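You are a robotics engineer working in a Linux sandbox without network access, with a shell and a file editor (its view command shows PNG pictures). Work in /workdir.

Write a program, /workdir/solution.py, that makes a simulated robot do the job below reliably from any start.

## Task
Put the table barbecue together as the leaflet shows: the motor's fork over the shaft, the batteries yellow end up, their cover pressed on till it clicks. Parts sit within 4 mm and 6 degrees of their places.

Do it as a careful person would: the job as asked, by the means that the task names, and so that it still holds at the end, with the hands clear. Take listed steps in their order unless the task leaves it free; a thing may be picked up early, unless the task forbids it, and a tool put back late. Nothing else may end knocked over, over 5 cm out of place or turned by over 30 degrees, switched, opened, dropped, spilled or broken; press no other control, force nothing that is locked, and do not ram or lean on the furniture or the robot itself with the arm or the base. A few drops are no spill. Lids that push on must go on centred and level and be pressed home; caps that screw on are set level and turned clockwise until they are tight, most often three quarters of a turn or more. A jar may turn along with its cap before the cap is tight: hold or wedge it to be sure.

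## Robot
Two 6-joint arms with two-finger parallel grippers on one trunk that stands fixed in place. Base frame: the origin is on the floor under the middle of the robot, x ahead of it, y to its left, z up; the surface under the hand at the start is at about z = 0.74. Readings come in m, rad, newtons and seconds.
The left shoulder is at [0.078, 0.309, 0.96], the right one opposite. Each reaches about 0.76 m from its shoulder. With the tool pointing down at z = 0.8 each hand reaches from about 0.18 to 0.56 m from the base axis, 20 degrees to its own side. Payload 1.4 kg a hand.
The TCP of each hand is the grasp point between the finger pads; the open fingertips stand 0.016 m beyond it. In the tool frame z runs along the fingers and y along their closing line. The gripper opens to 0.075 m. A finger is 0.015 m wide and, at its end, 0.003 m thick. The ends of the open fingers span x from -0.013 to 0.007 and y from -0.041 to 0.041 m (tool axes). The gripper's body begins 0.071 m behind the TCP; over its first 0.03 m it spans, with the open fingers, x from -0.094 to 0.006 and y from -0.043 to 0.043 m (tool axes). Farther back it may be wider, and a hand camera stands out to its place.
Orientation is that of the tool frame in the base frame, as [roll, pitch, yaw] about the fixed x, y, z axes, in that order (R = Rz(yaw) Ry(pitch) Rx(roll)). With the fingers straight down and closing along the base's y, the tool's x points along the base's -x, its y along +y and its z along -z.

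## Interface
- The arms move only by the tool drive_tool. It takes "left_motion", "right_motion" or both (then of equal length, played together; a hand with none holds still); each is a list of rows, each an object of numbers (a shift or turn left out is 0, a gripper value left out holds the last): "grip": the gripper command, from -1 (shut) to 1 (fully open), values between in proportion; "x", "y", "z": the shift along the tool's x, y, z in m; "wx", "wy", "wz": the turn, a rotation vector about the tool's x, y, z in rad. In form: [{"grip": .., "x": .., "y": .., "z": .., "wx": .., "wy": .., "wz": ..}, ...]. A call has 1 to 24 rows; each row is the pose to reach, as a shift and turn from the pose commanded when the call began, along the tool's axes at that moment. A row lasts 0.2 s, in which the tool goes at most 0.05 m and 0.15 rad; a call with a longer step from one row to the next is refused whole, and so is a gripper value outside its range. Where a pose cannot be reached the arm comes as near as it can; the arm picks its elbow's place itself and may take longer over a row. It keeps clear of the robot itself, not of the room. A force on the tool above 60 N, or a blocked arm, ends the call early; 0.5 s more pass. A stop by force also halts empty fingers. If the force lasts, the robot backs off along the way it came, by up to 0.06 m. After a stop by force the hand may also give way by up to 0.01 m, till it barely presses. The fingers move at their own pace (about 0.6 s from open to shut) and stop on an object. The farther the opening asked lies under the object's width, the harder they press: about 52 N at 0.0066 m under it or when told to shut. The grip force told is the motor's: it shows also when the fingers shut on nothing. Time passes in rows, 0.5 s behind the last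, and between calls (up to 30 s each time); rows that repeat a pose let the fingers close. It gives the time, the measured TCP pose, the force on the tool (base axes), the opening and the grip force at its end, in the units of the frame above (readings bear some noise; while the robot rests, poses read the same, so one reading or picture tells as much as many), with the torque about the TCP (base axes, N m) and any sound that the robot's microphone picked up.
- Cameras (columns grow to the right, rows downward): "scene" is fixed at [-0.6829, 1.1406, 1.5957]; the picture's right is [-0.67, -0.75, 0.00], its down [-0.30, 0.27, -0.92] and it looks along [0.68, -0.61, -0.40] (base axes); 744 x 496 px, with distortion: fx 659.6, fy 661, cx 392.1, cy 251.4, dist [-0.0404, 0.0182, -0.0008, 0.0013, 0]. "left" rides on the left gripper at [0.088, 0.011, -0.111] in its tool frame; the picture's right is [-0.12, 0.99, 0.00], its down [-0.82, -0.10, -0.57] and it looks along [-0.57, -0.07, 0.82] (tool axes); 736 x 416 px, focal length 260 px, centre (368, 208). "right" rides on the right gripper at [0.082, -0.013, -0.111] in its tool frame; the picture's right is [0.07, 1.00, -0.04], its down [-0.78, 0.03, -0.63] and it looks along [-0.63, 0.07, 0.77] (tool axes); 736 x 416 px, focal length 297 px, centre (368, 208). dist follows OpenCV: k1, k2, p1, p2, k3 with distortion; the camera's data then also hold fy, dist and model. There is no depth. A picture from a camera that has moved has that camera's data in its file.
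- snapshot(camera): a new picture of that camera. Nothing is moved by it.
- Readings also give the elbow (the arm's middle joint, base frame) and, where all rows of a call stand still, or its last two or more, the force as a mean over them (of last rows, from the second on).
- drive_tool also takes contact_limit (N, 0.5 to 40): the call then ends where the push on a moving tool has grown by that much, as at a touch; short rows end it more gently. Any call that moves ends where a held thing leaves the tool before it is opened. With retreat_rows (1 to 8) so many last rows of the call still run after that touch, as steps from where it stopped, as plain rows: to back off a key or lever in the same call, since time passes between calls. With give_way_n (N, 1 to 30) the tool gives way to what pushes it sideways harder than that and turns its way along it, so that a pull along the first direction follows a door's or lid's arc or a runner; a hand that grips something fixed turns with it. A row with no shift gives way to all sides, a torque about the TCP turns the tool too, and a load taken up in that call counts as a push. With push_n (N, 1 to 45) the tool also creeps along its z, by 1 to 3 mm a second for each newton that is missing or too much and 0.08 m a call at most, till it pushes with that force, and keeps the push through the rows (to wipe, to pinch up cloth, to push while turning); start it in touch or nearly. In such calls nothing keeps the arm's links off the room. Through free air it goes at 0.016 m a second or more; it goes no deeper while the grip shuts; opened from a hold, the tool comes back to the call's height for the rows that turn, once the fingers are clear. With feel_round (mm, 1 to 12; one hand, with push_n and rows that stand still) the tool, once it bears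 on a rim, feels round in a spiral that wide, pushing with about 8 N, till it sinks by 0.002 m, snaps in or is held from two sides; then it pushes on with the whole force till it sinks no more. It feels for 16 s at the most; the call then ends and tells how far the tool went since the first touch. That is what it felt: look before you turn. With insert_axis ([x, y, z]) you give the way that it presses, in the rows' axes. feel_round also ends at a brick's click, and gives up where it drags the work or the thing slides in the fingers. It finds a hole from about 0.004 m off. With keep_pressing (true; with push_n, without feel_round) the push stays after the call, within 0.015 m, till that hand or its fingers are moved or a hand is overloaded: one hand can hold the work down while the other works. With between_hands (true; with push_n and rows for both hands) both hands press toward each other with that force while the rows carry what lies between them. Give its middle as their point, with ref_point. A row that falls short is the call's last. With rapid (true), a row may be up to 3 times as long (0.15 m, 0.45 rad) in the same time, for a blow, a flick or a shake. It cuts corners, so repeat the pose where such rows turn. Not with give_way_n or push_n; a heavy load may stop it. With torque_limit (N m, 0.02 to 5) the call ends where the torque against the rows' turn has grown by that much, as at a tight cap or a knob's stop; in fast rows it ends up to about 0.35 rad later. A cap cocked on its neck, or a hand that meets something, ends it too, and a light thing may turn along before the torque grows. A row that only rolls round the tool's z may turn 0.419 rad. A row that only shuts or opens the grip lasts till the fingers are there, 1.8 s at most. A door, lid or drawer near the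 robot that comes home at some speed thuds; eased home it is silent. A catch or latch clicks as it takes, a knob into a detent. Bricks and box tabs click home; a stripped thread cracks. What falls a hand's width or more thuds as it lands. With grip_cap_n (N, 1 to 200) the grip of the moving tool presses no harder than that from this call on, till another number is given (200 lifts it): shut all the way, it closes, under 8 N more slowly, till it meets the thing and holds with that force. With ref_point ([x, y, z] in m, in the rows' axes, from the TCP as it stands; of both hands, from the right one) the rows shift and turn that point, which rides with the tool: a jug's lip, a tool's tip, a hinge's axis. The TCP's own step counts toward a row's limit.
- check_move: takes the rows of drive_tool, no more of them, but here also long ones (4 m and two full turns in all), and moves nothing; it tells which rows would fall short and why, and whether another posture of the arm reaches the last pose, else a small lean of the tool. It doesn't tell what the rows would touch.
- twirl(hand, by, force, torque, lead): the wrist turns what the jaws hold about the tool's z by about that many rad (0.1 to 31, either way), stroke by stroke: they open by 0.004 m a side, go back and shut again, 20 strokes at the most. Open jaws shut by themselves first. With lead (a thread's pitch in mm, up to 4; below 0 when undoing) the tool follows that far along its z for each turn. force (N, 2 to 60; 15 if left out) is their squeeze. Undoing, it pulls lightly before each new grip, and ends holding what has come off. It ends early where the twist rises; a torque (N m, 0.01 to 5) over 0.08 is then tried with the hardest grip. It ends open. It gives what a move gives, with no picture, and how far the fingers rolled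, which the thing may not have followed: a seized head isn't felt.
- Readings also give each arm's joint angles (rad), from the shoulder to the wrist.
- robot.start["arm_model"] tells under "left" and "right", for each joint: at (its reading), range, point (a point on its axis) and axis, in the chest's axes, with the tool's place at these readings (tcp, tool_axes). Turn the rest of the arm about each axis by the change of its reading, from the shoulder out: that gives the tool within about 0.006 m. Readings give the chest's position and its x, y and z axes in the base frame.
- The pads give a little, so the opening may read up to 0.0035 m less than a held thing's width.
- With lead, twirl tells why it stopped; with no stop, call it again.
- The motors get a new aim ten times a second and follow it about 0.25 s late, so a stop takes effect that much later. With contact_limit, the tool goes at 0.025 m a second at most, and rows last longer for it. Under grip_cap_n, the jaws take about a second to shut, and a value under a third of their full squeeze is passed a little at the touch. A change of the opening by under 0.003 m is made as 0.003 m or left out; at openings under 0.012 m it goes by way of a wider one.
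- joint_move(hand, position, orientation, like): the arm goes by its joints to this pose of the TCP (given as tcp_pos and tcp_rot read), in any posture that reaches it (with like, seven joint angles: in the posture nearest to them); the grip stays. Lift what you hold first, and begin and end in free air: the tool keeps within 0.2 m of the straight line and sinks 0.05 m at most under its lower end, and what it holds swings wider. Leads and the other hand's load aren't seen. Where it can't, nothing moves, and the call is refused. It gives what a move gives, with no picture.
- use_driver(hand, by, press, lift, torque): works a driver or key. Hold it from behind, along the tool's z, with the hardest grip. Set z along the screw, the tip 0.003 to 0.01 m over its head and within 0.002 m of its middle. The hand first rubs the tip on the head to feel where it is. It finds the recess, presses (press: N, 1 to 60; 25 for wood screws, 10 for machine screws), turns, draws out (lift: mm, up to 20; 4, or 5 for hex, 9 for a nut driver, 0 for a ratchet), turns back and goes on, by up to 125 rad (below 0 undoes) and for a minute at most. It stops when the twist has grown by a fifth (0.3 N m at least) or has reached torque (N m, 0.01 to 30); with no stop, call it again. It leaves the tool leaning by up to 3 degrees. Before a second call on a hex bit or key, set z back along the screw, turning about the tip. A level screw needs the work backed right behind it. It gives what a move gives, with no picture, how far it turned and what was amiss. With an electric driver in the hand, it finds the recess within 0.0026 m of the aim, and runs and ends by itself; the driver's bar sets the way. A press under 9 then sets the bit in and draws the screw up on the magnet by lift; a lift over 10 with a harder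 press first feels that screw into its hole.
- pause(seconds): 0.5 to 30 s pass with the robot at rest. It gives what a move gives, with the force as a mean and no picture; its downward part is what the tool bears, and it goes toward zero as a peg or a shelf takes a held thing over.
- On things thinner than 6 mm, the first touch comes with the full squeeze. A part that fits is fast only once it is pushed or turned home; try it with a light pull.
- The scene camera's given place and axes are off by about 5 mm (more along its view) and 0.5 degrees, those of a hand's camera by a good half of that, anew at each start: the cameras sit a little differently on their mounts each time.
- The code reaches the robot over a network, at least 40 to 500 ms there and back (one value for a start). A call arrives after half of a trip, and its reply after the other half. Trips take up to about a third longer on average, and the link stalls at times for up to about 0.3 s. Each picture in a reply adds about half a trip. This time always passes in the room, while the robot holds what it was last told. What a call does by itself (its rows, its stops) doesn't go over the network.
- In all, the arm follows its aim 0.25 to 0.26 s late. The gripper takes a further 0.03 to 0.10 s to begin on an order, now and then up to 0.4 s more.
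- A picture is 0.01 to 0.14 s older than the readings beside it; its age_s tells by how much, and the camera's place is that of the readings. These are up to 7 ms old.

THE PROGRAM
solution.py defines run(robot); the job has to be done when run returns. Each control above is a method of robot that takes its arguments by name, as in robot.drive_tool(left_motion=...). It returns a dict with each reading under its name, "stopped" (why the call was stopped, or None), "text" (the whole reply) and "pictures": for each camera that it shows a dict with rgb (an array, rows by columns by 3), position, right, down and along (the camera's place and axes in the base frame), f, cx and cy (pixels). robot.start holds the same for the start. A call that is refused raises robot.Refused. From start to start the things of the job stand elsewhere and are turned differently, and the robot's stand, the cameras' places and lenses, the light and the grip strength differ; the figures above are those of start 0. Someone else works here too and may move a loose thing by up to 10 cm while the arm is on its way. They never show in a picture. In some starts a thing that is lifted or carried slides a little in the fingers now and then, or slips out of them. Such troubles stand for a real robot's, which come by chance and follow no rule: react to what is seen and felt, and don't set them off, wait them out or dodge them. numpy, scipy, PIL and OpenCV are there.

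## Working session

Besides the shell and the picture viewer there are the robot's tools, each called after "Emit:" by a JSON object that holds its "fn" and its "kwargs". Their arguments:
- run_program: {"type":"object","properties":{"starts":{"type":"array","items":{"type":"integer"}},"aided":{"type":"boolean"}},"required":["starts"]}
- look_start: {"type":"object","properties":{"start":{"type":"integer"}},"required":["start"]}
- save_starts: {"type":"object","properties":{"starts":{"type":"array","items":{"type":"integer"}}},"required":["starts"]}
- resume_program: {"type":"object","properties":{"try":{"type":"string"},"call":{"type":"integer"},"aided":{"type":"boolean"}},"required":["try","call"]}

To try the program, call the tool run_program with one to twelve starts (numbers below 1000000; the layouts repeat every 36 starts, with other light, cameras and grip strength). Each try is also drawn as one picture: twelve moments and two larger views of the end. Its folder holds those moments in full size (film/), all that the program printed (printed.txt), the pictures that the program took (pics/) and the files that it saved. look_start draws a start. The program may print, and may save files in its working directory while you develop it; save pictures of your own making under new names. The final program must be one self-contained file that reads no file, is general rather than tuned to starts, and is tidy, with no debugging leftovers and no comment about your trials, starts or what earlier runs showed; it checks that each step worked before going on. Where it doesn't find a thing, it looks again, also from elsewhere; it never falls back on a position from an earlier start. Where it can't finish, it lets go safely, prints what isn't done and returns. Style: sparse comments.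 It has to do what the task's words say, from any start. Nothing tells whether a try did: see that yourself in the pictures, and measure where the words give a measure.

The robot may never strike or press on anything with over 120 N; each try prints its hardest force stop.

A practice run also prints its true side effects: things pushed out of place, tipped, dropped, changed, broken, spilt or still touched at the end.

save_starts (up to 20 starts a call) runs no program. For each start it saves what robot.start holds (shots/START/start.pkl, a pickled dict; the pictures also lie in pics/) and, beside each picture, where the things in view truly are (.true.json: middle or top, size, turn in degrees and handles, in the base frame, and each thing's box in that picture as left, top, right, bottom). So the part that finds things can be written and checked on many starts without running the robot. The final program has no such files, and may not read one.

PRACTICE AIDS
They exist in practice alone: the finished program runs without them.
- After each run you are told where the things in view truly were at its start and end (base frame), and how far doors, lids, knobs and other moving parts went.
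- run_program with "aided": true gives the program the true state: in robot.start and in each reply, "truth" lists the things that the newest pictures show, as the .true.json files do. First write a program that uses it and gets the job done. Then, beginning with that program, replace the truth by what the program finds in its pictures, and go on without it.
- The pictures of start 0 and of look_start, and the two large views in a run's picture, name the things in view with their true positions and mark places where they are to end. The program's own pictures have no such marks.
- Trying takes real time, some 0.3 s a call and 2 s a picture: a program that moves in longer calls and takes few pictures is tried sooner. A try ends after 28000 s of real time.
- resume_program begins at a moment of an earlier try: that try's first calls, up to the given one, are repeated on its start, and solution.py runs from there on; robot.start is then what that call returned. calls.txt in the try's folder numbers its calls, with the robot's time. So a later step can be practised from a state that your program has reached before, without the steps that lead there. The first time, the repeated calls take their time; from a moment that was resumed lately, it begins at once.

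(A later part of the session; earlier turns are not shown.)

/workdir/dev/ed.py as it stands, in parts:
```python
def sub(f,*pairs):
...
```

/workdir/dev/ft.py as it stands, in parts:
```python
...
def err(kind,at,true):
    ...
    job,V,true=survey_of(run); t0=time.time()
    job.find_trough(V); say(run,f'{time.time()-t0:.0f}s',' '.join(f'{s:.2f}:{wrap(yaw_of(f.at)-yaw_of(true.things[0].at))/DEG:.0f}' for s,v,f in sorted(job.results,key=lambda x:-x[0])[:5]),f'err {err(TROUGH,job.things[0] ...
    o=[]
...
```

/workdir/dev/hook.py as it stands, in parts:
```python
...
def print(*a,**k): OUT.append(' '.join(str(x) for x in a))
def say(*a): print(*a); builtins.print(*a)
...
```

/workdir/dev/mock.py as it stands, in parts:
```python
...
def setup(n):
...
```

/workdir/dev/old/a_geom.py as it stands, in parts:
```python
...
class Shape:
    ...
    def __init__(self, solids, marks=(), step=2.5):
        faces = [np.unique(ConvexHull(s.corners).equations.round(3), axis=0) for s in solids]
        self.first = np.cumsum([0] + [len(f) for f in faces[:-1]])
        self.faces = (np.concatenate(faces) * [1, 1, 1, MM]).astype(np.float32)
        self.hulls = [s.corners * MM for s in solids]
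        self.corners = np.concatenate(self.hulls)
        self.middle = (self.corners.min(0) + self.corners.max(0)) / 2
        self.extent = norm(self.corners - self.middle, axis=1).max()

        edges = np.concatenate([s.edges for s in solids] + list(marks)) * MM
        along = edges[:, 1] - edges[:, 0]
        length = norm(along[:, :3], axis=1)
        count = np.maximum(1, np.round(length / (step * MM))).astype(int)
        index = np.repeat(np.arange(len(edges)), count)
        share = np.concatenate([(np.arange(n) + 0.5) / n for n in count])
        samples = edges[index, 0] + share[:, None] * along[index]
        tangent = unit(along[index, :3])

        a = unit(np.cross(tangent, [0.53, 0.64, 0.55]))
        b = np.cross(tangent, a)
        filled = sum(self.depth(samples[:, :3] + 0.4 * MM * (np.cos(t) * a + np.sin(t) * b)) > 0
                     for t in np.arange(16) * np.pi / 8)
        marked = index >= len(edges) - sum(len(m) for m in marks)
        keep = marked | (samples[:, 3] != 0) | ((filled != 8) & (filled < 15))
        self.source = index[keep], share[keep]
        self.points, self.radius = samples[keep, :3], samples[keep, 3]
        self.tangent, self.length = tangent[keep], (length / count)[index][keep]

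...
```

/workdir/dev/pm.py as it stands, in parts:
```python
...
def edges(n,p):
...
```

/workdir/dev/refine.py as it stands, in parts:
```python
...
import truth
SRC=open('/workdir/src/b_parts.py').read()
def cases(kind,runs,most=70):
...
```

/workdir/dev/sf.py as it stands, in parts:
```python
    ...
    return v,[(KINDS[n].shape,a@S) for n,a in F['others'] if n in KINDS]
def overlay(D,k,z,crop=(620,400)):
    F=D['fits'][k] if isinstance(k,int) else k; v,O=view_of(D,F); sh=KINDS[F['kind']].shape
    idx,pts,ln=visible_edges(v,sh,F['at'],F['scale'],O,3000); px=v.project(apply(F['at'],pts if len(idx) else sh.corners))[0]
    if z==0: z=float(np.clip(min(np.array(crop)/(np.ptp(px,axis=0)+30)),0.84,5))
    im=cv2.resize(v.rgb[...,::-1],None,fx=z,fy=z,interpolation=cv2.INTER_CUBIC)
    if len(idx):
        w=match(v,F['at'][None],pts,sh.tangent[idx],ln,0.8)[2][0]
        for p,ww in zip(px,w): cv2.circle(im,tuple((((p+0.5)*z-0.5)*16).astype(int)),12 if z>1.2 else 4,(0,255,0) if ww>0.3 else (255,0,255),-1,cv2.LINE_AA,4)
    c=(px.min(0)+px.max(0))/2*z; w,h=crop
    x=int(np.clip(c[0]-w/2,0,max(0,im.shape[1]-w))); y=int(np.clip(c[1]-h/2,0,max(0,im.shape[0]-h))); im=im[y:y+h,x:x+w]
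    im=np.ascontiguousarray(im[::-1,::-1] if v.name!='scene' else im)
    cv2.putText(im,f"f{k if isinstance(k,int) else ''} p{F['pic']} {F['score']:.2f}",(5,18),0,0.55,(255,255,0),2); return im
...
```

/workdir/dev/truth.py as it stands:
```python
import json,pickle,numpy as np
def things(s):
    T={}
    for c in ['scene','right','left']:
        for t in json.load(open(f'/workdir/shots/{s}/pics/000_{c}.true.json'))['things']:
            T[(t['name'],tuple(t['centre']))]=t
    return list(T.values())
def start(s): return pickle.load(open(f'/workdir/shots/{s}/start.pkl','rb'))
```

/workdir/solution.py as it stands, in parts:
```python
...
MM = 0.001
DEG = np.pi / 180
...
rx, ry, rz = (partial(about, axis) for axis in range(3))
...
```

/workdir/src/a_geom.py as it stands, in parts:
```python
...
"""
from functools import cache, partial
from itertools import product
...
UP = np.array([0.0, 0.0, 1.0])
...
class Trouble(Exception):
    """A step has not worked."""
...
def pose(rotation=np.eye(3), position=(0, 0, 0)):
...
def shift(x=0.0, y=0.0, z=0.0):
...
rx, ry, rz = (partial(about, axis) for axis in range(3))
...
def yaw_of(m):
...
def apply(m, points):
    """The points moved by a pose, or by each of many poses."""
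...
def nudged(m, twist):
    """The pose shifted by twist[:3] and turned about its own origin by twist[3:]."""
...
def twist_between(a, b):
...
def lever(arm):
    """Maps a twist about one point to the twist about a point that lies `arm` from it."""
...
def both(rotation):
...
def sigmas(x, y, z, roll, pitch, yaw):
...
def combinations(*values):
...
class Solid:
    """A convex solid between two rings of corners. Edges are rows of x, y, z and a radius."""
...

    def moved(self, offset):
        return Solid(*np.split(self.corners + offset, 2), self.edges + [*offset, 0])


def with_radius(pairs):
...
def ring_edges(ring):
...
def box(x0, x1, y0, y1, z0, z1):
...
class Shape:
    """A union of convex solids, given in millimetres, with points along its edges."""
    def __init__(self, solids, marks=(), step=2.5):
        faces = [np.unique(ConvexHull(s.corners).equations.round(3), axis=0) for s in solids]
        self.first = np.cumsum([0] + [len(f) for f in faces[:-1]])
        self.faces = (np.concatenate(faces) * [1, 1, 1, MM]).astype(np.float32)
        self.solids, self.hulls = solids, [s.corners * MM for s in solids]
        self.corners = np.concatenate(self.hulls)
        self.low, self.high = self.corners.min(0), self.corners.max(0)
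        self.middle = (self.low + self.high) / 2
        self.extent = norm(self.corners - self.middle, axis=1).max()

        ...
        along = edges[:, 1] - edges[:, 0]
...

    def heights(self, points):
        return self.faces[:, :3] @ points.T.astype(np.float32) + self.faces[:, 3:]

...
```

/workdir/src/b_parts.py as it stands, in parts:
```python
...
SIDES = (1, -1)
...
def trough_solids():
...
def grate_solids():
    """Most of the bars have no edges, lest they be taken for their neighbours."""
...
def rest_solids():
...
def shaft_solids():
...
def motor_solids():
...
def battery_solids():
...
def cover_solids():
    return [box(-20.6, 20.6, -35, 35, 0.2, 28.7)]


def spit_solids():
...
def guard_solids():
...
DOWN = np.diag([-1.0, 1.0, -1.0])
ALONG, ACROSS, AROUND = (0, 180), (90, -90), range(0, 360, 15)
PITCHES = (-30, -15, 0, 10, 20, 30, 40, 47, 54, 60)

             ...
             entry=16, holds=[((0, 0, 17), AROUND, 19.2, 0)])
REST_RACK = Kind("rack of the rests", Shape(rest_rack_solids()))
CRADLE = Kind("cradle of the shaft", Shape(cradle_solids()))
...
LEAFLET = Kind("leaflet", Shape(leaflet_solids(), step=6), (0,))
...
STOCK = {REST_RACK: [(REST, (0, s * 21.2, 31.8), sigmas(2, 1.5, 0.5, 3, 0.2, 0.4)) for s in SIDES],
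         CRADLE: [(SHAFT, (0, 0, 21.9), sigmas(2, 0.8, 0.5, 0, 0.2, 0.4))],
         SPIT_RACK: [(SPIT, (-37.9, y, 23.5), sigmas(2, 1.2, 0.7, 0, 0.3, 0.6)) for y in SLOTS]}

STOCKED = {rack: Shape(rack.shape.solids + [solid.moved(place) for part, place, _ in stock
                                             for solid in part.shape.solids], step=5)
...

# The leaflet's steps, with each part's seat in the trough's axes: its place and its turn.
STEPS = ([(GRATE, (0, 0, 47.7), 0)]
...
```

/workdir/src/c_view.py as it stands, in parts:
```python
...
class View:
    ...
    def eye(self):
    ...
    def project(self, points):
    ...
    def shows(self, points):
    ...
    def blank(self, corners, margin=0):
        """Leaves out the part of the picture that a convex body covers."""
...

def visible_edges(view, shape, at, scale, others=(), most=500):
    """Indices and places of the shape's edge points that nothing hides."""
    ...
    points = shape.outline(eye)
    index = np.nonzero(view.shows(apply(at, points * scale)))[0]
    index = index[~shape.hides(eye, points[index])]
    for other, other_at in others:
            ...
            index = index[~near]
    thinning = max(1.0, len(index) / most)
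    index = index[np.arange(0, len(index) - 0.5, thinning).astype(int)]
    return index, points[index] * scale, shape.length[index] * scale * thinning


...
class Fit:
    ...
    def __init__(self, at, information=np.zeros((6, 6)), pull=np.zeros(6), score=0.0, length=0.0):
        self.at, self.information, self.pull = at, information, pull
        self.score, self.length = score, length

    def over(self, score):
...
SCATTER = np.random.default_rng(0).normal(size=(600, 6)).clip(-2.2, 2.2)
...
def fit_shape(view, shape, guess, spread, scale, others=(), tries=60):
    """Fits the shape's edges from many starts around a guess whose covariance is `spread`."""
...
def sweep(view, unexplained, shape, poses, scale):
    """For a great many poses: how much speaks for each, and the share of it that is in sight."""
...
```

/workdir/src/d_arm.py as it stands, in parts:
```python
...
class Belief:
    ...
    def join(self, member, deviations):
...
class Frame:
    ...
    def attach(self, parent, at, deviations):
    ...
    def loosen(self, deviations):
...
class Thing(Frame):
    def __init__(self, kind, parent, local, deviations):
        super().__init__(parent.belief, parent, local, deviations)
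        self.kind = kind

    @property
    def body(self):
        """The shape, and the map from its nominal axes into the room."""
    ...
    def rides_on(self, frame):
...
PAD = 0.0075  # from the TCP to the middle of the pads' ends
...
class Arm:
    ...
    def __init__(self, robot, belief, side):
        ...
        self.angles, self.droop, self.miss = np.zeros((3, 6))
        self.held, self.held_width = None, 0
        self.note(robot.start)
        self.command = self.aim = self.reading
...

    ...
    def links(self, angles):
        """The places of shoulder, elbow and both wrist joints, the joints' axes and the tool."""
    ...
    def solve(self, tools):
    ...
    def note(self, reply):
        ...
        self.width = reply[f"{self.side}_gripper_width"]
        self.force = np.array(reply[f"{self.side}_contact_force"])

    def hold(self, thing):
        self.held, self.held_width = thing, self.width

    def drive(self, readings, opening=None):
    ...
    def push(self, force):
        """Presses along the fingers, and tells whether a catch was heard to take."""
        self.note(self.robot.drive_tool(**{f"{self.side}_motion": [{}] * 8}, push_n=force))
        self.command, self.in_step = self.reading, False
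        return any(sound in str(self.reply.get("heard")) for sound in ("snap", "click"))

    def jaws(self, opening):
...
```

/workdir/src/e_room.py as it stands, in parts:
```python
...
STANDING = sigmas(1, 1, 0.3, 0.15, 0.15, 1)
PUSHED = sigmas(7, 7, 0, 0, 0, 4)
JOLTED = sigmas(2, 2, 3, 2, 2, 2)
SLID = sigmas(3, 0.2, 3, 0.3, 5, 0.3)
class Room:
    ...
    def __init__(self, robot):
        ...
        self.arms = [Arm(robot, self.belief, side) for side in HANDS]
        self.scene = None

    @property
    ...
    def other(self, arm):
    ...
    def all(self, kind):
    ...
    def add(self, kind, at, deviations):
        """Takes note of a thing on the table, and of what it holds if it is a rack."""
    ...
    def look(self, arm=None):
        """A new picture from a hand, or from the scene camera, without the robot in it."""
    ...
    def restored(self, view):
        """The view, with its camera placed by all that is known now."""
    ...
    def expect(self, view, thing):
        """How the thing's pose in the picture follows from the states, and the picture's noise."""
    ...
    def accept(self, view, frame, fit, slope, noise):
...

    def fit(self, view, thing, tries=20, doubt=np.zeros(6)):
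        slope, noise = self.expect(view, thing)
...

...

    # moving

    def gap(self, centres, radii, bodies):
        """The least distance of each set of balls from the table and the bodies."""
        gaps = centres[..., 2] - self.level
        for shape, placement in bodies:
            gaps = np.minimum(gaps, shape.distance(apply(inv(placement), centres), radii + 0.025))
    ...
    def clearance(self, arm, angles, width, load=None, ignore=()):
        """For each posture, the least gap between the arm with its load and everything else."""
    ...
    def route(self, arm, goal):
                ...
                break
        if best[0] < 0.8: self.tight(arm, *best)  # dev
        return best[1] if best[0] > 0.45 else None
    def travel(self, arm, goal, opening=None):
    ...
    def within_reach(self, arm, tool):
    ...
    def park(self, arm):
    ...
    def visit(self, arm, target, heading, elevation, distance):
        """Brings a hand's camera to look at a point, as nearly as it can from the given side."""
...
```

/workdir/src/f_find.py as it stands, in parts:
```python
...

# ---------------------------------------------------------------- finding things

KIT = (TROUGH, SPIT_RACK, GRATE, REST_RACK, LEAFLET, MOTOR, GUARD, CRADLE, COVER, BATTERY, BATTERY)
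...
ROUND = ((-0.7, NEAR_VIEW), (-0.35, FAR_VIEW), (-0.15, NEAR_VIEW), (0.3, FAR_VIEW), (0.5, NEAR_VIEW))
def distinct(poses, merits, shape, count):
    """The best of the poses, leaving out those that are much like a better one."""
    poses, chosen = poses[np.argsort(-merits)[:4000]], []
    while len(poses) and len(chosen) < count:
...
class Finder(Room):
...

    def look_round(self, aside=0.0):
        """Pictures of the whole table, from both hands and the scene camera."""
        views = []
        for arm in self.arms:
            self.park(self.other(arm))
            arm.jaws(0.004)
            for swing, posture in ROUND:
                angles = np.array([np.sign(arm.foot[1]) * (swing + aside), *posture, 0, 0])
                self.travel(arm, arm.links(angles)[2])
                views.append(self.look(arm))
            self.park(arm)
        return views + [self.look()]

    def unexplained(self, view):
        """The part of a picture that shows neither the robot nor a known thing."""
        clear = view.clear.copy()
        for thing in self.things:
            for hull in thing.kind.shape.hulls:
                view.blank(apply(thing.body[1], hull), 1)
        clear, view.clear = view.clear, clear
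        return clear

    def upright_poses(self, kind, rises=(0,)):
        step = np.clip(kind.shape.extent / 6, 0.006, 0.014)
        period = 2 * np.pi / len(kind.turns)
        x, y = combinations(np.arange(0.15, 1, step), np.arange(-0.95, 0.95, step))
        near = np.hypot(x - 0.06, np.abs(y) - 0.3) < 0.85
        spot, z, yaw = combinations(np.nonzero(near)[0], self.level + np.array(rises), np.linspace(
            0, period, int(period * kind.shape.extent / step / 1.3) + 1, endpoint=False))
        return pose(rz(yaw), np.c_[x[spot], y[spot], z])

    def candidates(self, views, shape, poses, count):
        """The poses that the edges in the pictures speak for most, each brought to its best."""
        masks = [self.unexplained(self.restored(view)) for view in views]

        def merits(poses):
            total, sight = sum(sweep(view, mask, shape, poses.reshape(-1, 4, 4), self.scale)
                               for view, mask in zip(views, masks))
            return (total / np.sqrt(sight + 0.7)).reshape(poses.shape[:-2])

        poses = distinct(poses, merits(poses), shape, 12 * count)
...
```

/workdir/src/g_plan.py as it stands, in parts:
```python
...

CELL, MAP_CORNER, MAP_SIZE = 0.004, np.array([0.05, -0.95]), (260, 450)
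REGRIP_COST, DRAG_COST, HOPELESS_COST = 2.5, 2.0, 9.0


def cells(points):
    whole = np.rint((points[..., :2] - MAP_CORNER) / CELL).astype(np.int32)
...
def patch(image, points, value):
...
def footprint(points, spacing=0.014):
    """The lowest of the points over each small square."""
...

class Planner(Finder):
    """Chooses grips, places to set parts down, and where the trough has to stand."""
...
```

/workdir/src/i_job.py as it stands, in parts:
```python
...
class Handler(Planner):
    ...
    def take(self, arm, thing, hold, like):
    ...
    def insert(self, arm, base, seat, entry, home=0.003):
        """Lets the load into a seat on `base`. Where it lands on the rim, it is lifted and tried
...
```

View /workdir/view/a.png

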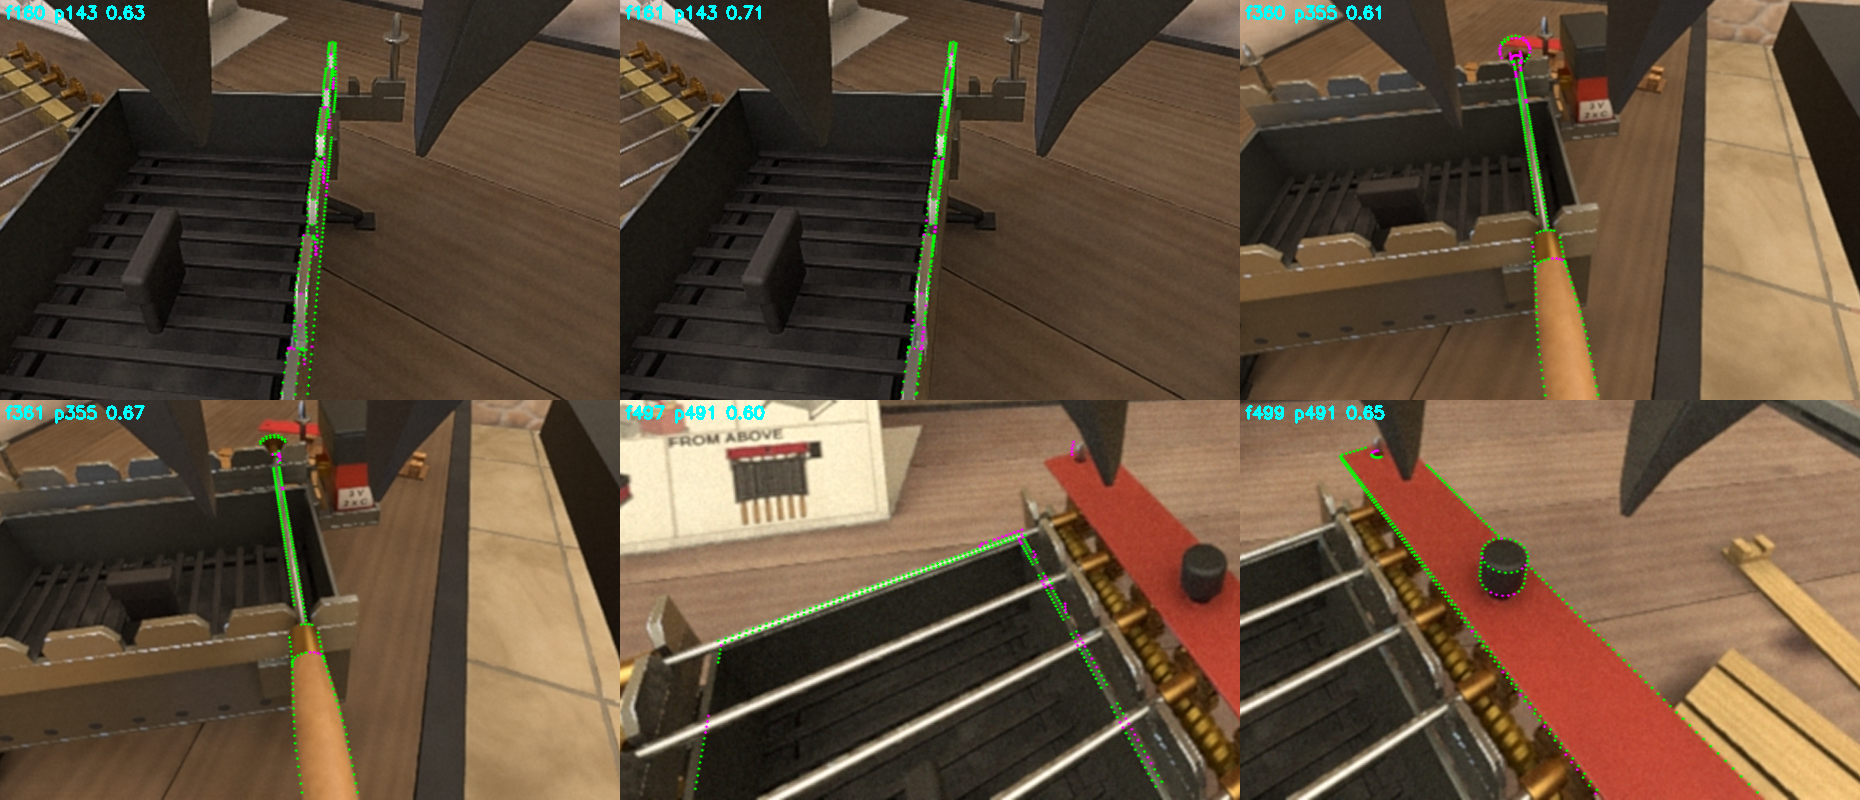

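```bash
cd /workdir && cat > /tmp/a.py <<'E'
import sys; sys.argv=['x']
exec(open('/workdir/dev/mock.py').read().split("if __name__")[0])
for n in (4,18,27):
  job=setup(n); arm=job.arms[1]; job.things=[]
  builtins.print(n,job.level,arm.mount[:3,3]*1000,job.scale)
  for h in (6,12,17,22,30,40):
    o=[]
    for dev in (0,20,35,50):
        r,p=combinations(np.arange(.5,.85,.002),np.arange(30,90,1.)*DEG)
        ax=rz(dev*DEG)@ry(-p)@DOWN; T=pose(ax,arm.foot*[1,1,0]+np.c_[r,0*r,0*r+job.level+h*MM]-PAD*ax[...,2])
        A,sp=arm.solve(T); ok=sp>.025; ok[ok]=job.clearance(arm,A[ok],.06)>.002
        k=np.argmax(r*ok); o.append(f'{r[k]*ok[k]:.3f}@{p[k]/DEG:.0f}')
    builtins.print(' ',h,*o)
E
python /tmp/a.py
```

```text
4 0.739 [  77.03   -6.75 -108.11] 0.9967948717948718
  6 0.000@30 0.000@30 0.000@30 0.000@30
  12 0.700@52 0.690@52 0.670@52 0.638@52
  17 0.706@54 0.696@54 0.674@54 0.642@54
  22 0.712@56 0.702@56 0.680@56 0.646@56
  30 0.720@59 0.710@59 0.688@59 0.652@59
  40 0.732@63 0.720@63 0.698@63 0.660@63
18 0.738 [  83.56  -12.94 -111.  ] 0.9807692307692307
  6 0.000@30 0.000@30 0.000@30 0.000@30
  12 0.696@51 0.686@51 0.666@51 0.636@51
  17 0.702@53 0.692@53 0.672@53 0.640@53
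  22 0.706@54 0.696@54 0.674@54 0.642@54
  30 0.716@57 0.704@57 0.682@57 0.648@57
  40 0.726@61 0.716@61 0.692@61 0.656@61
27 0.749 [  80.1   -12.86 -107.3 ] 0.9839743589743589
  6 0.000@30 0.000@30 0.000@30 0.000@30
  12 0.696@51 0.686@51 0.666@51 0.636@51
  17 0.702@53 0.694@53 0.672@53 0.640@53
  22 0.710@55 0.700@55 0.678@55 0.644@55
  30 0.718@58 0.708@58 0.686@58 0.650@58
  40 0.730@62 0.718@62 0.696@62 0.658@62
```

```bash
cd /workdir && grep -h '!!' runs/01[458]*/out.txt | cut -c1-150 | sed 's/!! [0-9]* //' | sort | uniq -c | sort -rn | head; grep -h -c "NOTE x" runs/018*/out.txt; grep -h "  width" runs/018_start[057]/out.txt | awk '{printf "%s ",$2}'; grep -h "  press" runs/018_start[05]/out.txt | cut -c1-90
```

```text
      3    drive_tool {'heard': 'snap'}
      1    drive_tool {'stopped in row 5 (right hand)': 'the held thing left the tool; the commanded pose is now the measured one'}
      1    drive_tool {'heard': 'thud', 'stopped in row 8 (right hand)': 'the held thing left the tool; the commanded pose is now the measured one'}
0
0
0
1
0.0111 0.0619 0.0027 0.0027 0.0032 0.0032 0.0122 0.0333 0.023 0.0231 0.0401 0.0041 0.0041 0.0039 0.0039 0.0039 0.0037 0.0177 0.0411 0.0106 0.0031 0.0031 0.0121 0.0616 0.0233 0.0233 0.04 0.004 0.0037 0.004 0.004 0.0037 0.0035 0.0176 0.0114 0.003 0.0033 0.0033 0.0129 0.0648 0.0246 0.0246 0.0246 0.0246 0.042 0.0042 0.0042 0.0042 0.0042 0.0042 0.0168 0.0183   press 6 [-0.88 -0.06 -9.6  -0.06  0.11 -0.  ] [-2.5 -0.1  3.4] trough [0.439, -0.081, 0.
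  press 14 [ -1.47   0.22 -10.59  -0.11  -0.05   0.12] [ 1.9  0.9 16.9] trough [0.439, -0.
  press 22 [ -1.97  -0.1  -12.49  -0.03  -0.2    0.12] [ 2.3  0.8 22.4] trough [0.439, -0.
  press 6 [ -0.67   0.06 -11.6   -0.     0.     0.  ] [-0.5  0.   4. ] trough [0.413, -0.0
```

```bash
cd /workdir && cp -r src /tmp/src_018 && python - <<'E'
import sys; sys.path.insert(0,'dev')
from ed import sub
sub('src/a_geom.py',
'from functools import cache','from copy import copy\nfrom functools import cache',
'''    def moved(self, offset):
        return Solid(*np.split(self.corners + offset, 2), self.edges + [*offset, 0])

''','',
'self.solids, self.hulls = solids, [','self.hulls = [',
'''    def heights(self, points):''','''    def joined(self, pieces):
        """This shape as it looks with other shapes on it, each at a pose in its axes."""
        whole = copy(self)
        for shape, at in pieces:
            whole.first = np.r_[whole.first, len(whole.faces) + shape.first]
            whole.faces = np.r_[whole.faces, np.float32(shape.faces @ inv(at))]
            whole.points = np.r_[whole.points, apply(at, shape.points)]
            whole.tangent = np.r_[whole.tangent, shape.tangent @ at[:3, :3].T]
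            whole.radius = np.r_[whole.radius, shape.radius]
            whole.length = np.r_[whole.length, shape.length]
        return whole

    def heights(self, points):''')
sub('src/c_view.py',
'''    index = np.nonzero(view.shows(apply(at, points * scale)))[0]
    index = index[~shape''','''    index, sparse = thinned(np.nonzero(view.shows(apply(at, points * scale)))[0], 4 * most)
    index = index[~shape''',
'''    thinning = max(1.0, len(index) / most)
    index = index[np.arange(0, len(index) - 0.5, thinning).astype(int)]
    return index, points[index] * scale, shape.length[index] * scale * thinning''',
'''    index, sparser = thinned(index, most)
    return index, points[index] * scale, shape.length[index] * scale * sparse * sparser''',
'''def visible_edges(''','''def thinned(index, most):
    step = max(1.0, len(index) / most)
    return index[np.arange(0, len(index) - 0.5, step).astype(int)], step


def visible_edges(''',
'''        self.score, self.length = score, length
''','''        self.score, self.length, self.evidence = score, length, (score - 0.25) * length
''')
sub('src/b_parts.py',
'''    return [box(-20.6, 20.6, -35, 35, 0.2, 28.7)]''','''    mouth = box(-17.8, 17.8, -32.2, 32.2, 0.1, 1).corners[:4]
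    return [box(-20.6, 20.6, -35, 35, 0.2, 28.7)], [ring_edges(mouth)]''',
('PITCHES = (','REST_RACK = Kind'),'''PITCHES = (-30, -15, 0, 10, 20, 30, 40, 47, 52, 56, 60)
FLAT, ALL_ROUND = range(46, 68, 2), range(-180, 180, 18)


def holds(point, headings, width, cost=0.0, pitches=PITCHES, lean=0):
    return [(*point, heading, pitch, width, cost, lean) for heading in headings for pitch in pitches]


def tip_holds(back, height, headings, width, cost):
    """Holds that fall short of a part's middle, for parts at the very end of the arm's reach."""
    return [row for heading in headings
            for row in holds(rz(heading * DEG) @ (-back, 0, height), [heading], width, cost, FLAT)]


class Holds:
    """Ways to grip a kind of part: the pads' middle, the tool's axes, the width and a cost."""

    def __init__(self, families):
        rows = np.reshape(sum(families, []), (-1, 8))
        heading, pitch, width, cost, lean = rows[:, 3:].T
        self.points, self.widths = rows[:, :3] * MM, width * MM
        self.axes = rx(lean * DEG) @ rz(heading * DEG) @ ry(-pitch * DEG) @ DOWN
        self.costs = cost + ((pitch / 40) ** 2 - pitch.clip(None, 0) / 40).clip(None, 2.5)
        self.usual = (heading % 45 == 0) & (pitch % 10 == 0) & (cost < 1.1)
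        self.rows = rows  # dev


class Kind:
    """A kind of thing. `yaws` are the turns that leave it the same, `twins` those that nearly do,
    and `lies` those that it can rest in. `lift` and `entry` tell how deep it sits in its rack and
    in its seat, `slack` how loosely, and `play` how far the jaws open past it. It counts as seen
    when the share `plain` of its edges is found."""

    def __init__(self, name, shape, yaws=ALONG, twins=(), lies=(np.eye(3),), holds=(), lift=10,
                 entry=0, slack=(1, 1), play=14, plain=0.4):
        self.name, self.shape, self.holds, self.plain = name, shape, Holds(holds), plain
        self.turns = pose(rz(np.array(yaws) * DEG))
        middle = shift(z=shape.middle[2])
        self.twins = [middle @ pose(twin) @ inv(middle) for twin in twins]
        self.lies = [pose(lie, -(shape.corners @ lie[2]).min() * UP) for lie in lies]
        self.lift, self.entry, self.play = lift * MM, entry * MM, play * MM
        self.slack = np.multiply(slack, MM)


QUARTER = np.pi / 2
TROUGH = Kind("trough", Shape(trough_solids()), (0,), play=9, plain=0.35, holds=(
    [holds((x, s * 70.9, 93), ALONG, 2.5, abs(x) / 150) for s in SIDES for x in (-45, 0, 45)]
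    + [holds((t * 87, s * 74.9, 95), ALONG, 10.8, 0.7) for s in SIDES for t in SIDES]
    + [holds((s * 119.2, y, 93), ACROSS, 2.5, 0.4) for s in SIDES for y in (-30, 15)]))
GRATE = Kind("grate", Shape(grate_solids()), entry=62, slack=(4, 4), plain=0.33,
             holds=[holds((0, 0, 46), ALONG, 11.6), holds((0, 0, 46), ACROSS, 42.4, 0.6)]
             + [holds((0, 0, 48), ACROSS, 42.4, 1, (-22, -8))])
REST = Kind("spit rest", Shape(rest_solids()), lies=[rx(QUARTER)], lift=22, entry=27, play=8,
            holds=[holds((x, 0, 19), ALONG, 3.3, abs(x) / 60) for x in (-38.5, 0, 38.5)])
SHAFT = Kind("worm shaft", Shape(shaft_solids()), lift=14, entry=11, slack=(3, 1.4), play=9,
             plain=0.28, holds=[holds((x, 0, 2), ALONG, 13.4, abs(x) / 35 + 0.4 * (lean == 0), lean=lean)
                                for x in (-40, 0, 40) for lean in (0, -8)])
MOTOR = Kind("motor", Shape(*motor_solids(), 1.5), (0,), [rz(np.pi), rx(np.pi), ry(np.pi)],
             [rx(k * QUARTER) for k in range(4)] + [ry(QUARTER), ry(-77 * DEG)], entry=12.5,
             holds=[holds((0, 0, 50), ALONG, 63.4), holds((0, 0, 58), ACROSS, 34.6, 0.4)])
BATTERY = Kind("battery", Shape(*battery_solids(), 1.5), AROUND, [ry(np.pi)],
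               [ry(k * QUARTER) for k in range(3)], entry=30,
               holds=[holds((0, 0, 40), AROUND, 25), tip_holds(4, 44, (0, 5, 10), 25, 2),
                      tip_holds(7, 46, (0, 5, 10), 25, 4)])
COVER = Kind("battery cover", Shape(*cover_solids(), 1.5), ALONG, [rx(np.pi)],
             [np.eye(3), rx(QUARTER), ry(QUARTER)], entry=28,
             holds=[holds((0, 0, 17), ACROSS, 41.6), holds((0, 0, 21), ALONG, 70.5, 3),
                    tip_holds(14, 21, ACROSS, 41.6, 1.5), tip_holds(26, 22, ACROSS, 41.6, 2.5),
                    tip_holds(14, 22, ALONG, 70.5, 4.5)])
SPIT = Kind("spit", Shape(spit_solids()), (0,), lift=14, entry=17, slack=(3, 1.2), play=6,
            holds=[holds((x, 0, 0), ALONG, 3.8, x / 100) for x in (0, 35)]
            + [holds((-80, 0, 0), ALONG, 18, 1)])
GUARD = Kind("cog guard", Shape(*guard_solids()), entry=16,
             holds=[holds((0, 0, 17), AROUND, 19.2), tip_holds(4, 21, AROUND, 19.2, 2)])
''',
('STOCKED = {',"# The leaflet's steps"),'',
)
sub('src/d_arm.py',
'''        self.kind = kind

''','''        self.kind, self.fallen, self.tried = kind, False, []

''',
'''        self.held, self.held_width = None, 0
''','''        self.held, self.held_width, self.clicked = None, 0, False
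''',
'''        self.force = np.array(reply[f"{self.side}_contact_force"])
''','''        self.force = np.array(reply[f"{self.side}_contact_force"])  # dev
        self.clicked |= any(sound in str(reply.get("heard")) for sound in ("snap", "click"))
''',
'''        self.held, self.held_width = thing, self.width
''','''        self.held, self.held_width, self.clicked = thing, self.width, False
''',
'''        """Presses along the fingers, and tells whether a catch was heard to take."""
''','',
'''        return any(sound in str(self.reply.get("heard")) for sound in ("snap", "click"))
''','')
sub('src/e_room.py',
'''        self.scene = None
''','''        self.scene, self.unknown = None, 0.0
''',
('    def fit(self, view, thing','    # moving'),'''    def whole(self, thing, riders):
        into = inv(thing.body[1])
        return thing.kind.shape.joined([(t.kind.shape, into @ t.body[1]) for t in riders])

    def fit(self, view, thing, tries=20, doubt=np.zeros(6)):
        """Fits a thing, and with the trough the parts that sit snugly on it."""
        slope, noise = self.expect(view, thing)
        extra = both(thing.parent.at[:3, :3]) * doubt
        spread = slope @ self.belief.spread @ slope.T + noise + extra @ extra.T
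        snug = [t for t in self.things
                if thing.kind is TROUGH and t.kind in (REST, MOTOR, COVER) and t.rides_on(thing)]
        others = [t.body for t in self.things if t is not thing and t not in snug]
        return fit_shape(view, self.whole(thing, snug), thing.at, spread, self.scale, others, tries)

    def observe(self, view, thing, doubt=None, tries=20):
        """Corrects the belief by the thing's edges. With `doubt` it may have moved that far.
        Tells whether the thing was seen, or None if the picture cannot show it."""
        fit, plain = self.fit(view, thing, tries), thing.kind.plain
        if fit.length < 50:
            return None
        for widening, least in ((1, plain), (2.5, plain + 0.12)) if doubt is not None else ():
            moved = self.fit(view, thing, 100 if fit.score > 0.55 else 500, widening * doubt)
            if (moved.over(max(least, fit.score + 0.02 + 15 / fit.length))
                    and moved.evidence > 1.1 * fit.evidence):
                thing.loosen(widening * doubt)
                fit = moved
            if fit.over(plain):
                break
        if fit.over(plain):
            self.accept(view, thing, fit, *self.expect(view, thing))
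        return fit.over(plain)

    def track(self, view, thing):
        """Observes a thing that may have moved a little, and first what it rests on."""
        doubt = SLID if thing.parent in self.arms else PUSHED + JOLTED * thing.fallen
        if isinstance(thing.parent, Thing):
            self.track(view, thing.parent)
            doubt = JOLTED
        thing.loosen(0.05 * doubt)
        return self.observe(view, thing, doubt)

    def mind_twins(self, view, thing):
        """Turns a thing round in the belief if the picture shows it to be the other way round."""
        def evidence(local):
            thing.local = local
            if thing.kind is not BATTERY:
                return self.fit(view, thing).evidence
            ends = view.project(apply(thing.body[1], [[0, 0, 0.039], [0, 0, 0.008]]))[0]
            yellowness = view.lab[view.index(ends)][:, 2]
            return yellowness[0] - yellowness[1]

        choices = [thing.local] + [thing.local @ twin for twin in thing.kind.twins
                                   if thing.fallen and thing.at[2, 2] < 0.9 or twin[2, 2] > 0
                                   or thing.kind is BATTERY]
        if len(choices) > 1:
            gains = [evidence(local) - 12 * (k > 0) for k, local in enumerate(choices)]
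            print('  twins', thing.kind.name, np.array(gains))  # dev
            thing.local = choices[np.argmax(gains)]

''',
'''        gaps = centres[..., 2] - self.level
''','''        gaps = centres[..., 2] - self.level - self.unknown
''',
'''        if best[0] < 0.8: self.tight''','''        if -1 < best[0] < 0.8: self.tight''')
sub('src/f_find.py',
('    def look_round(',None),'''    def look_round(self, aside=0.0):
        """Pictures of the whole table, from both hands and the scene camera."""
        views = []
        for arm in self.arms:
            self.park(self.other(arm))
            for swing, posture in ROUND:
                angles = np.array([np.sign(arm.foot[1]) * (swing + aside), *posture, 0, 0])
                self.travel(arm, arm.links(angles)[2], None if arm.held else 0.004)
                views.append(self.look(arm))
        return views + [self.look()]

    def look_at(self, target, distance, sides=(0.8, -0.8)):
        """Pictures of a place from several sides, by the hand that is nearer or empty."""
        arm = min(self.arms, key=lambda one: norm(target - one.foot) + 0.2 * bool(one.held))
        self.park(self.other(arm))
        radial = np.arctan2(*(target - arm.foot)[1::-1])
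        return [self.visit(arm, target, radial + side, 1.0, distance) for side in sides]

    def unexplained(self, view, known):
        """The part of a picture that shows neither the robot nor one of the known things."""
        clear = self.restored(view).clear.copy()
        for thing in known:
            for hull in thing.kind.shape.hulls:
                view.blank(apply(thing.body[1], hull), 1)
        clear, view.clear = view.clear, clear
        return clear

    def places(self, kind, lie=np.eye(4), centre=(0, 0), radius=2.0):
        """Level poses all over the table or a part of it, close enough for a search."""
        step = np.clip(kind.shape.extent / 6, 0.006, 0.014)
        period = 2 * np.pi / (len(kind.turns) if abs(lie[2, 2]) > 0.9 else 1)
        x, y = combinations(np.arange(0.13, 1, step), np.arange(-0.95, 0.95, step))
        near = ((np.hypot(x - 0.06, np.abs(y) - 0.3) < 0.85)
                & (np.hypot(x - centre[0], y - centre[1]) < radius))
        spot, yaw = combinations(np.nonzero(near)[0], np.linspace(
            0, period, int(period * kind.shape.extent / step / 1.3) + 1, endpoint=False))
        return pose(rz(yaw), np.c_[x[spot], y[spot], 0 * yaw + self.level])

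    def lying(self, lie):
        return pose(lie[:3, :3], lie[:3, 3] * self.scale)

    def landings(self, kind, centre, radius):
        """Poses that a fallen part may have come to rest in, on the table or on other things."""
        ground = np.zeros(MAP_SIZE, np.float32)
        hulls = [apply(thing.body[1], hull) for thing in self.things for hull in thing.kind.shape.hulls]
        for hull in sorted(hulls, key=lambda corners: corners[:, 2].max()):
            patch(ground, hull, hull[:, 2].max() - self.level)
        slopes, poses = np.linspace(-1, 1, 41) ** 3 if kind.shape.extent > 0.1 else np.zeros(1), []
        for lie in map(self.lying, kind.lies):
            places = self.places(kind, lie, centre, radius)
            heights = np.full((len(places), len(slopes)), -1, np.float32)
            for point in footprint(apply(lie, kind.shape.probes * self.scale), 0.008):
                under = ground[tuple(cells(apply(places, [point])[:, 0]).T)]
                np.maximum(heights, under[:, None] + np.float32(point[0] * slopes - point[2]), heights)
            best = (heights + 0.004 * np.abs(slopes)).argmin(1)
            rise = heights[np.arange(len(best)), best]
            propped = shift(z=rise) @ places @ pose(ry(np.arctan(slopes[best])))
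            poses.append(np.r_[places, propped[rise > 0.002]] @ lie)
        return np.concatenate(poses)

    def candidates(self, views, known, shape, poses, doubt, count):
        """The poses that the edges in the pictures speak for most, and how much."""
        masks = [self.unexplained(view, known) for view in views]

        def merits(poses):
            total, sight = sum(sweep(view, mask, shape, poses.reshape(-1, 4, 4), self.scale)
                               for view, mask in zip(views, masks))
            return (total / np.sqrt(sight + 0.7)).reshape(poses.shape[:-2])

        def net(poses):
            """Lines that run on past a thing's ends are not its edges."""
            beyond = merits(poses @ shift(2 * shape.extent * np.array([[1], [-1]])))
            return merits(poses) - 0.8 * beyond.max(0).clip(0)

        poses = poses[np.argsort(-merits(poses))[:8000]]
        poses = distinct(poses, net(poses), shape, 15 * count)
        for share in (2, 1):
            trials = nudged(poses[:, None], SCATTER[:40] * share * doubt)
            poses = trials[np.arange(len(poses)), merits(trials).argmax(1)]
        poses = distinct(poses, net(poses), shape, count)
        return zip(poses, net(poses))

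    def trial_fit(self, view, shape, at, doubt, tries):
        """Fits a shape near a supposed pose, without believing anything yet."""
        slope = self.table.slope() - lever(at[:3, 3] - self.restored(view).eye) @ view.frame.slope()
        slope[:3, 0] -= at[:3, 3] - view.eye
        spread = slope @ self.belief.spread @ slope.T + np.diag(doubt ** 2)
        return fit_shape(view, shape, at, spread, self.scale, [t.body for t in self.things], tries)

    def find(self, views, kind, shape, poses, fallen=False):
        """The pose that is borne out best by all the pictures, if it is borne out."""
        known, results = self.all(kind) if fallen else self.things, []
        doubt = np.repeat([0.002, 0.003 / shape.extent], 3) * [1, 1, fallen, fallen, fallen, 1]
        for at, merit in self.candidates(views, known, shape, poses, doubt, 20 if fallen else 10):
            probes = apply(at, shape.probes * self.scale)
            sizes = [view.shows(probes).mean() * view.f / norm(at[:3, 3] - view.eye) for view in views]
            fits = [self.trial_fit(views[k], shape, at, doubt, 20) for k in np.argsort(sizes)[-5:]]
            weights = np.sqrt([fit.length for fit in fits])
            shares = weights * [fit.score for fit in fits] / (weights.sum() + 4)
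            at = nudged(at, twist_between(at, fits[shares.argmax()].at) * (doubt > 0))
            results.append((shares.sum() + 0.3 * merit, shares.sum(), at))
        self.results = results  # dev
        _, score, at = max(results, key=lambda result: result[0])
        print('  find', kind.name, at[:3, 3] * 1000, np.array(sorted([r[:2] for r in results])[::-1][:4]).ravel())  # dev
        return at if score > kind.plain - 0.04 else None

    def confirm(self, views, thing, tries=40):
        probes = apply(thing.body[1], thing.kind.shape.probes)
        shares = np.array([self.restored(view).shows(probes).mean() for view in views])
        for k in np.argsort(-shares)[:(shares > 0.4).sum()]:
            self.observe(views[k], thing, tries=tries)

    def find_trough(self, views):
        """The arms' faults are not known yet, so each picture is searched by itself."""
        poses = (shift(z=[[-0.03], [0], [0.03]]) @ self.places(TROUGH)).reshape(-1, 4, 4)
        fits = [(view, self.trial_fit(view, TROUGH.shape, at, PUSHED, 150)) for view in views
                for at, _ in self.candidates([view], [], TROUGH.shape, poses, PUSHED / 3, 3)]
        view, fit = max(fits, key=lambda one: one[1].score * one[1].length / (one[1].length + 500))
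        if fit.over(TROUGH.plain):
            at = pose(rz(yaw_of(fit.at)), (*fit.at[:2, 3], self.level))
            trough = self.add(TROUGH, at, STANDING + 8 * PUSHED)
            self.accept(view, trough, fit, *self.expect(view, trough))
            self.confirm(views, trough, 300)
        return fit.over(TROUGH.plain)

    def find_new(self, views, kind, fallen):
        shape = kind.shape.joined([(part.shape, shift(*np.multiply(place, MM)))
                                   for part, place, _ in STOCK.get(kind, ())])
        poses = self.landings(kind, (0, 0), 2) if fallen else self.places(kind)
        at = self.find(views, kind, shape, poses, fallen)
        if at is not None:
            thing = self.add(kind, at, STANDING + PUSHED + JOLTED * fallen)
            thing.fallen = fallen
            self.confirm(views, thing)
        return at is not None

    def survey(self):
        """Finds the whole kit. Where a thing does not show, it looks again from elsewhere."""
        asides = [0.2, -0.2]
        views = self.look_round()
        for kind in KIT:
            while not (self.find_trough(views) if kind is TROUGH else self.find_new(views, kind, False)
                       or not asides and len(kind.lies) > 1 and self.find_new(views, kind, True)):
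                if kind is LEAFLET:
                    break
                if not asides:
                    raise Trouble(f"the {kind.name} is not to be found")
                note(f'again:{kind.name}')  # dev
                views = views[-11:] + self.look_round(asides.pop())

    def search(self, thing):
        """Looks for a thing around where it was, and then all over the table."""
        group, kind = [t for t in self.things if t.rides_on(thing)], thing.kind
        shape, centre = self.whole(thing, [t for t in group if t is not thing]), thing.at[:3, 3]
        centre = np.r_[centre[:2], self.level + 0.03]
        for arm in self.arms:
            if arm.at[2, 3] < self.level + 0.2:
                self.travel(arm, self.within_reach(arm, shift(z=self.level + 0.21 - arm.at[2, 3]) @ arm.at))
        self.things = [t for t in self.things if t not in group]
        self.unknown = kind.shape.high[2] * (not thing.fallen)
        try:
            views = self.look_at(centre, 0.32, (0.8, 0, -0.8))
            for radius in (0.22, 2, 2):
                poses = (self.landings(kind, centre, min(radius, 0.6)) if thing.fallen
                         else self.places(kind, centre=centre, radius=radius))
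                at = self.find(views, kind, shape, poses, thing.fallen)
                if at is not None:
                    break
                views = views[:3] + self.look_round(0.2 * (len(views) > 3))
            else:
                raise Trouble(f"the {kind.name} is not to be found")
        finally:
            self.things, self.unknown = self.things + group, 0.0
        note(f'found{(twist_between(thing.at, at) / sigmas(1, 1, 1, 1, 1, 1)).round().astype(int)}')  # dev
        thing.attach(self.table, at, STANDING + PUSHED + 2 * JOLTED * thing.fallen)
        self.confirm(views, thing)
        for view in self.look_at(thing.at[:3, 3], 0.2) if thing.fallen else ():
            if self.track(view, thing):
                self.mind_twins(view, thing)
''',
'''    poses, chosen = poses[np.argsort(-merits)[:4000]], []''','''    poses, chosen = poses[np.argsort(-merits)], []''')
s=open('src/g_plan.py').read(); i=s.index('def cells('); j=s.index('class Planner')
helpers=s[i:j]; s=s[:i]+s[j:]
line='CELL, MAP_CORNER, MAP_SIZE = 0.004, np.array([0.05, -0.95]), (260, 450)\n'
open('src/g_plan.py','w').write(s.replace(line,''))
sub('src/f_find.py','''# ---------------------------------------------------------------- finding things
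''','''# ---------------------------------------------------------------- the table from above

'''+line+'\n\n'+helpers+'''# ---------------------------------------------------------------- finding things
''')
sub('dev/ft.py',("    job.find_trough(V); say",None),'''    ok=job.find_trough(V); o=[f'{run} trough e{err(TROUGH,job.things[0].at,true):.0f}']
    for kind in KIT[1:]:
        ok=job.find_new(V,kind,False)
        R=[(s*100,err(kind,a,true),m*100) for m,s,a in job.results]; lim=90 if kind is LEAFLET else 22
        good=[(k,x) for k,x in enumerate(R) if x[1]<lim]; bad=[x for x in R if x[1]>=lim]
        e=err(kind,job.all(kind)[-1].at,true) if ok else 999
        o.append(f'{kind.name[-5:]} '+(f'ERR{e:.0f} ' if e>lim else '')+(f'#{good[0][0]} {max(x[0] for k,x in good):.0f}/{max(x[2] for k,x in good):.0f}' if good else 'NONE')+(f' v {max(x[0] for x in bad):.0f}/{max(x[2] for x in bad):.0f}' if bad else ''))
    say(' | '.join(o),f'{time.time()-t0:.0f}s')
''')
E
python dev/ft.py 018_start0 018_start7 015_start1 015_start2 015_start14 > /tmp/o1 2>&1 & python dev/ft.py 015_start26 014_start11 014_start19 014_start25 014_start33; wait; cat /tmp/o1
```

```text
015_start26 trough e7 | spits #0 63/78 v 49/60 | grate #2 47/55 v 19/27 | rests #0 44/59 v 39/47 | aflet #0 61/78 v 53/66 | motor ERR76 #1 51/63 v 56/68 | guard #0 74/94 v 57/71 | shaft #5 53/65 v 21/32 | cover #0 64/99 v 33/44 | ttery #0 71/114 v 20/29 | ttery #0 70/112 v 21/29 60s
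014_start11 trough e10 | spits #0 62/86 v 49/68 | grate #0 48/65 v 36/45 | rests #0 42/56 v 36/46 | aflet #0 57/73 v 59/70 | motor #0 69/98 v 67/93 | guard #0 77/104 v 63/80 | shaft #0 49/63 v 34/42 | cover #0 60/102 v 34/45 | ttery #0 67/105 v 21/34 | ttery #0 55/67 v 26/33 62s
014_start19 trough e6 | spits #0 62/81 v 47/62 | grate #0 50/63 v 18/28 | rests #0 44/59 v 40/51 | aflet #0 78/99 v 46/58 | motor #0 73/99 v 64/89 | guard #0 78/104 v 61/79 | shaft #2 51/63 v 43/54 | cover #0 59/102 v 26/42 | ttery #0 63/104 v 27/38 | ttery #0 60/91 v 27/37 58s
014_start25 trough e10 | spits #0 60/74 v 48/59 | grate #1 49/58 v 20/28 | rests #2 41/48 v 37/47 | aflet #0 57/74 v 38/51 | motor #0 70/89 v 66/85 | guard #0 76/112 v 52/70 | shaft ERR999 NONE v 21/33 | cover #0 67/105 v 38/50 | ttery #0 63/103 v 28/37 | ttery #0 59/94 v 28/37 59s
014_start33 trough e7 | spits #0 58/72 v 46/56 | grate #0 48/59 v 20/31 | rests #0 48/60 v 39/46 | aflet #0 79/102 v 48/62 | motor ERR73 #0 64/82 v 67/84 | guard #0 71/107 v 51/74 | shaft ERR999 NONE v 33/41 | cover #0 60/99 v 31/42 | ttery #0 60/98 v 23/33 | ttery #0 53/80 v 23/32 56s
018_start0 trough e9 | spits #0 62/84 v 48/65 | grate #0 51/68 v 40/52 | rests #0 41/57 v 37/49 | aflet #0 79/103 v 52/66 | motor ERR77 #0 60/78 v 66/83 | guard #0 76/103 v 61/75 | shaft #2 50/58 v 18/26 | cover #0 61/94 v 38/50 | ttery #0 62/100 v 25/34 | ttery #0 57/77 v 22/31 62s
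018_start7 trough e8 | spits #0 60/83 v 47/63 | grate #0 52/66 v 21/31 | rests #0 47/60 v 38/49 | aflet #0 61/77 v 36/48 | motor #0 61/77 v 58/73 | guard #0 74/106 v 52/72 | shaft #0 46/58 v 34/41 | cover #0 60/97 v 28/41 | ttery #0 61/104 v 28/38 | ttery #0 63/97 v 28/38 58s
015_start1 trough e7 | spits #0 61/82 v 46/61 | grate #0 44/56 v 17/25 | rests #0 39/50 v 31/41 | aflet #0 54/72 v 51/62 | motor #0 58/71 v 56/68 | guard #0 73/106 v 54/74 | shaft #0 42/52 v 33/43 | cover #0 68/108 v 29/45 | ttery #0 68/112 v 24/37 | ttery #0 60/95 v 24/37 55s
015_start2 trough e8 | spits #0 60/78 v 51/63 | grate #0 44/55 v 28/36 | rests #0 47/58 v 37/47 | aflet #0 67/85 v 35/46 | motor ERR75 #1 73/95 v 77/99 | guard #0 77/98 v 47/61 | shaft ERR999 NONE v 19/30 | cover #0 61/98 v 27/40 | ttery #0 64/109 v 29/37 | ttery #0 64/102 v 29/36 58s
015_start14 trough e5 | spits #0 57/75 v 45/59 | grate #9 51/60 v 27/37 | rests #1 40/48 v 18/26 | aflet ERR105 #7 39/48 v 53/69 | motor #0 61/73 v 54/64 | guard #0 74/97 v 62/79 | shaft #0 50/63 v 30/38 | cover #0 64/102 v 30/46 | ttery #0 67/106 v 21/33 | ttery #0 73/104 v 21/30 58s
```

```bash
cd /workdir && for r in 018_start0 018_start5 018_start7 018_start8 015_start2 015_start1; do echo -n "@$r "; grep -A12 -m1 "NOTE motor" runs/$r/out.txt | grep " motor " | awk '{print "f"$2}' | sed -n '1p;3p' | tr '\n' ' '; done > /tmp/args; cat /tmp/args; sed -i 's/def overlay(D,k,z,crop=(620,400)):/import os\nCROP=tuple(map(int,os.environ.get("C","620,400").split(",")))\ndef overlay(D,k,z,crop=CROP):/; s/    if len(idx):$/    if len(idx) and not os.environ.get("RAW"):/' dev/sf.py; RAW=1 C=330,300 python dev/sf.py 018_start0 6 0 $(cat /tmp/args)
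```

```text
@018_start0 f114 f116 @018_start5 f114 f[the @018_start7 f198 f200 @018_start8 f198 f200 @015_start2 f206 f208 @015_start1 f200 f202 Traceback (most recent call last):
  File "/workdir/dev/sf.py", line 32, in <module>
    if a[0]=='f': ims.append(overlay(D,int(a[1:]),z)); continue
                                       ~~~^^^^^^^
ValueError: invalid literal for int() with base 10: '[the'
```

```bash
cd /workdir && RAW=1 C=330,300 python dev/sf.py 018_start0 6 0 $(sed 's/f\[the//' /tmp/args) f$(grep -B2 "end motor" runs/015_start1/out.txt | head -1 | awk '{print $2}')
```

```text
(no output)
```

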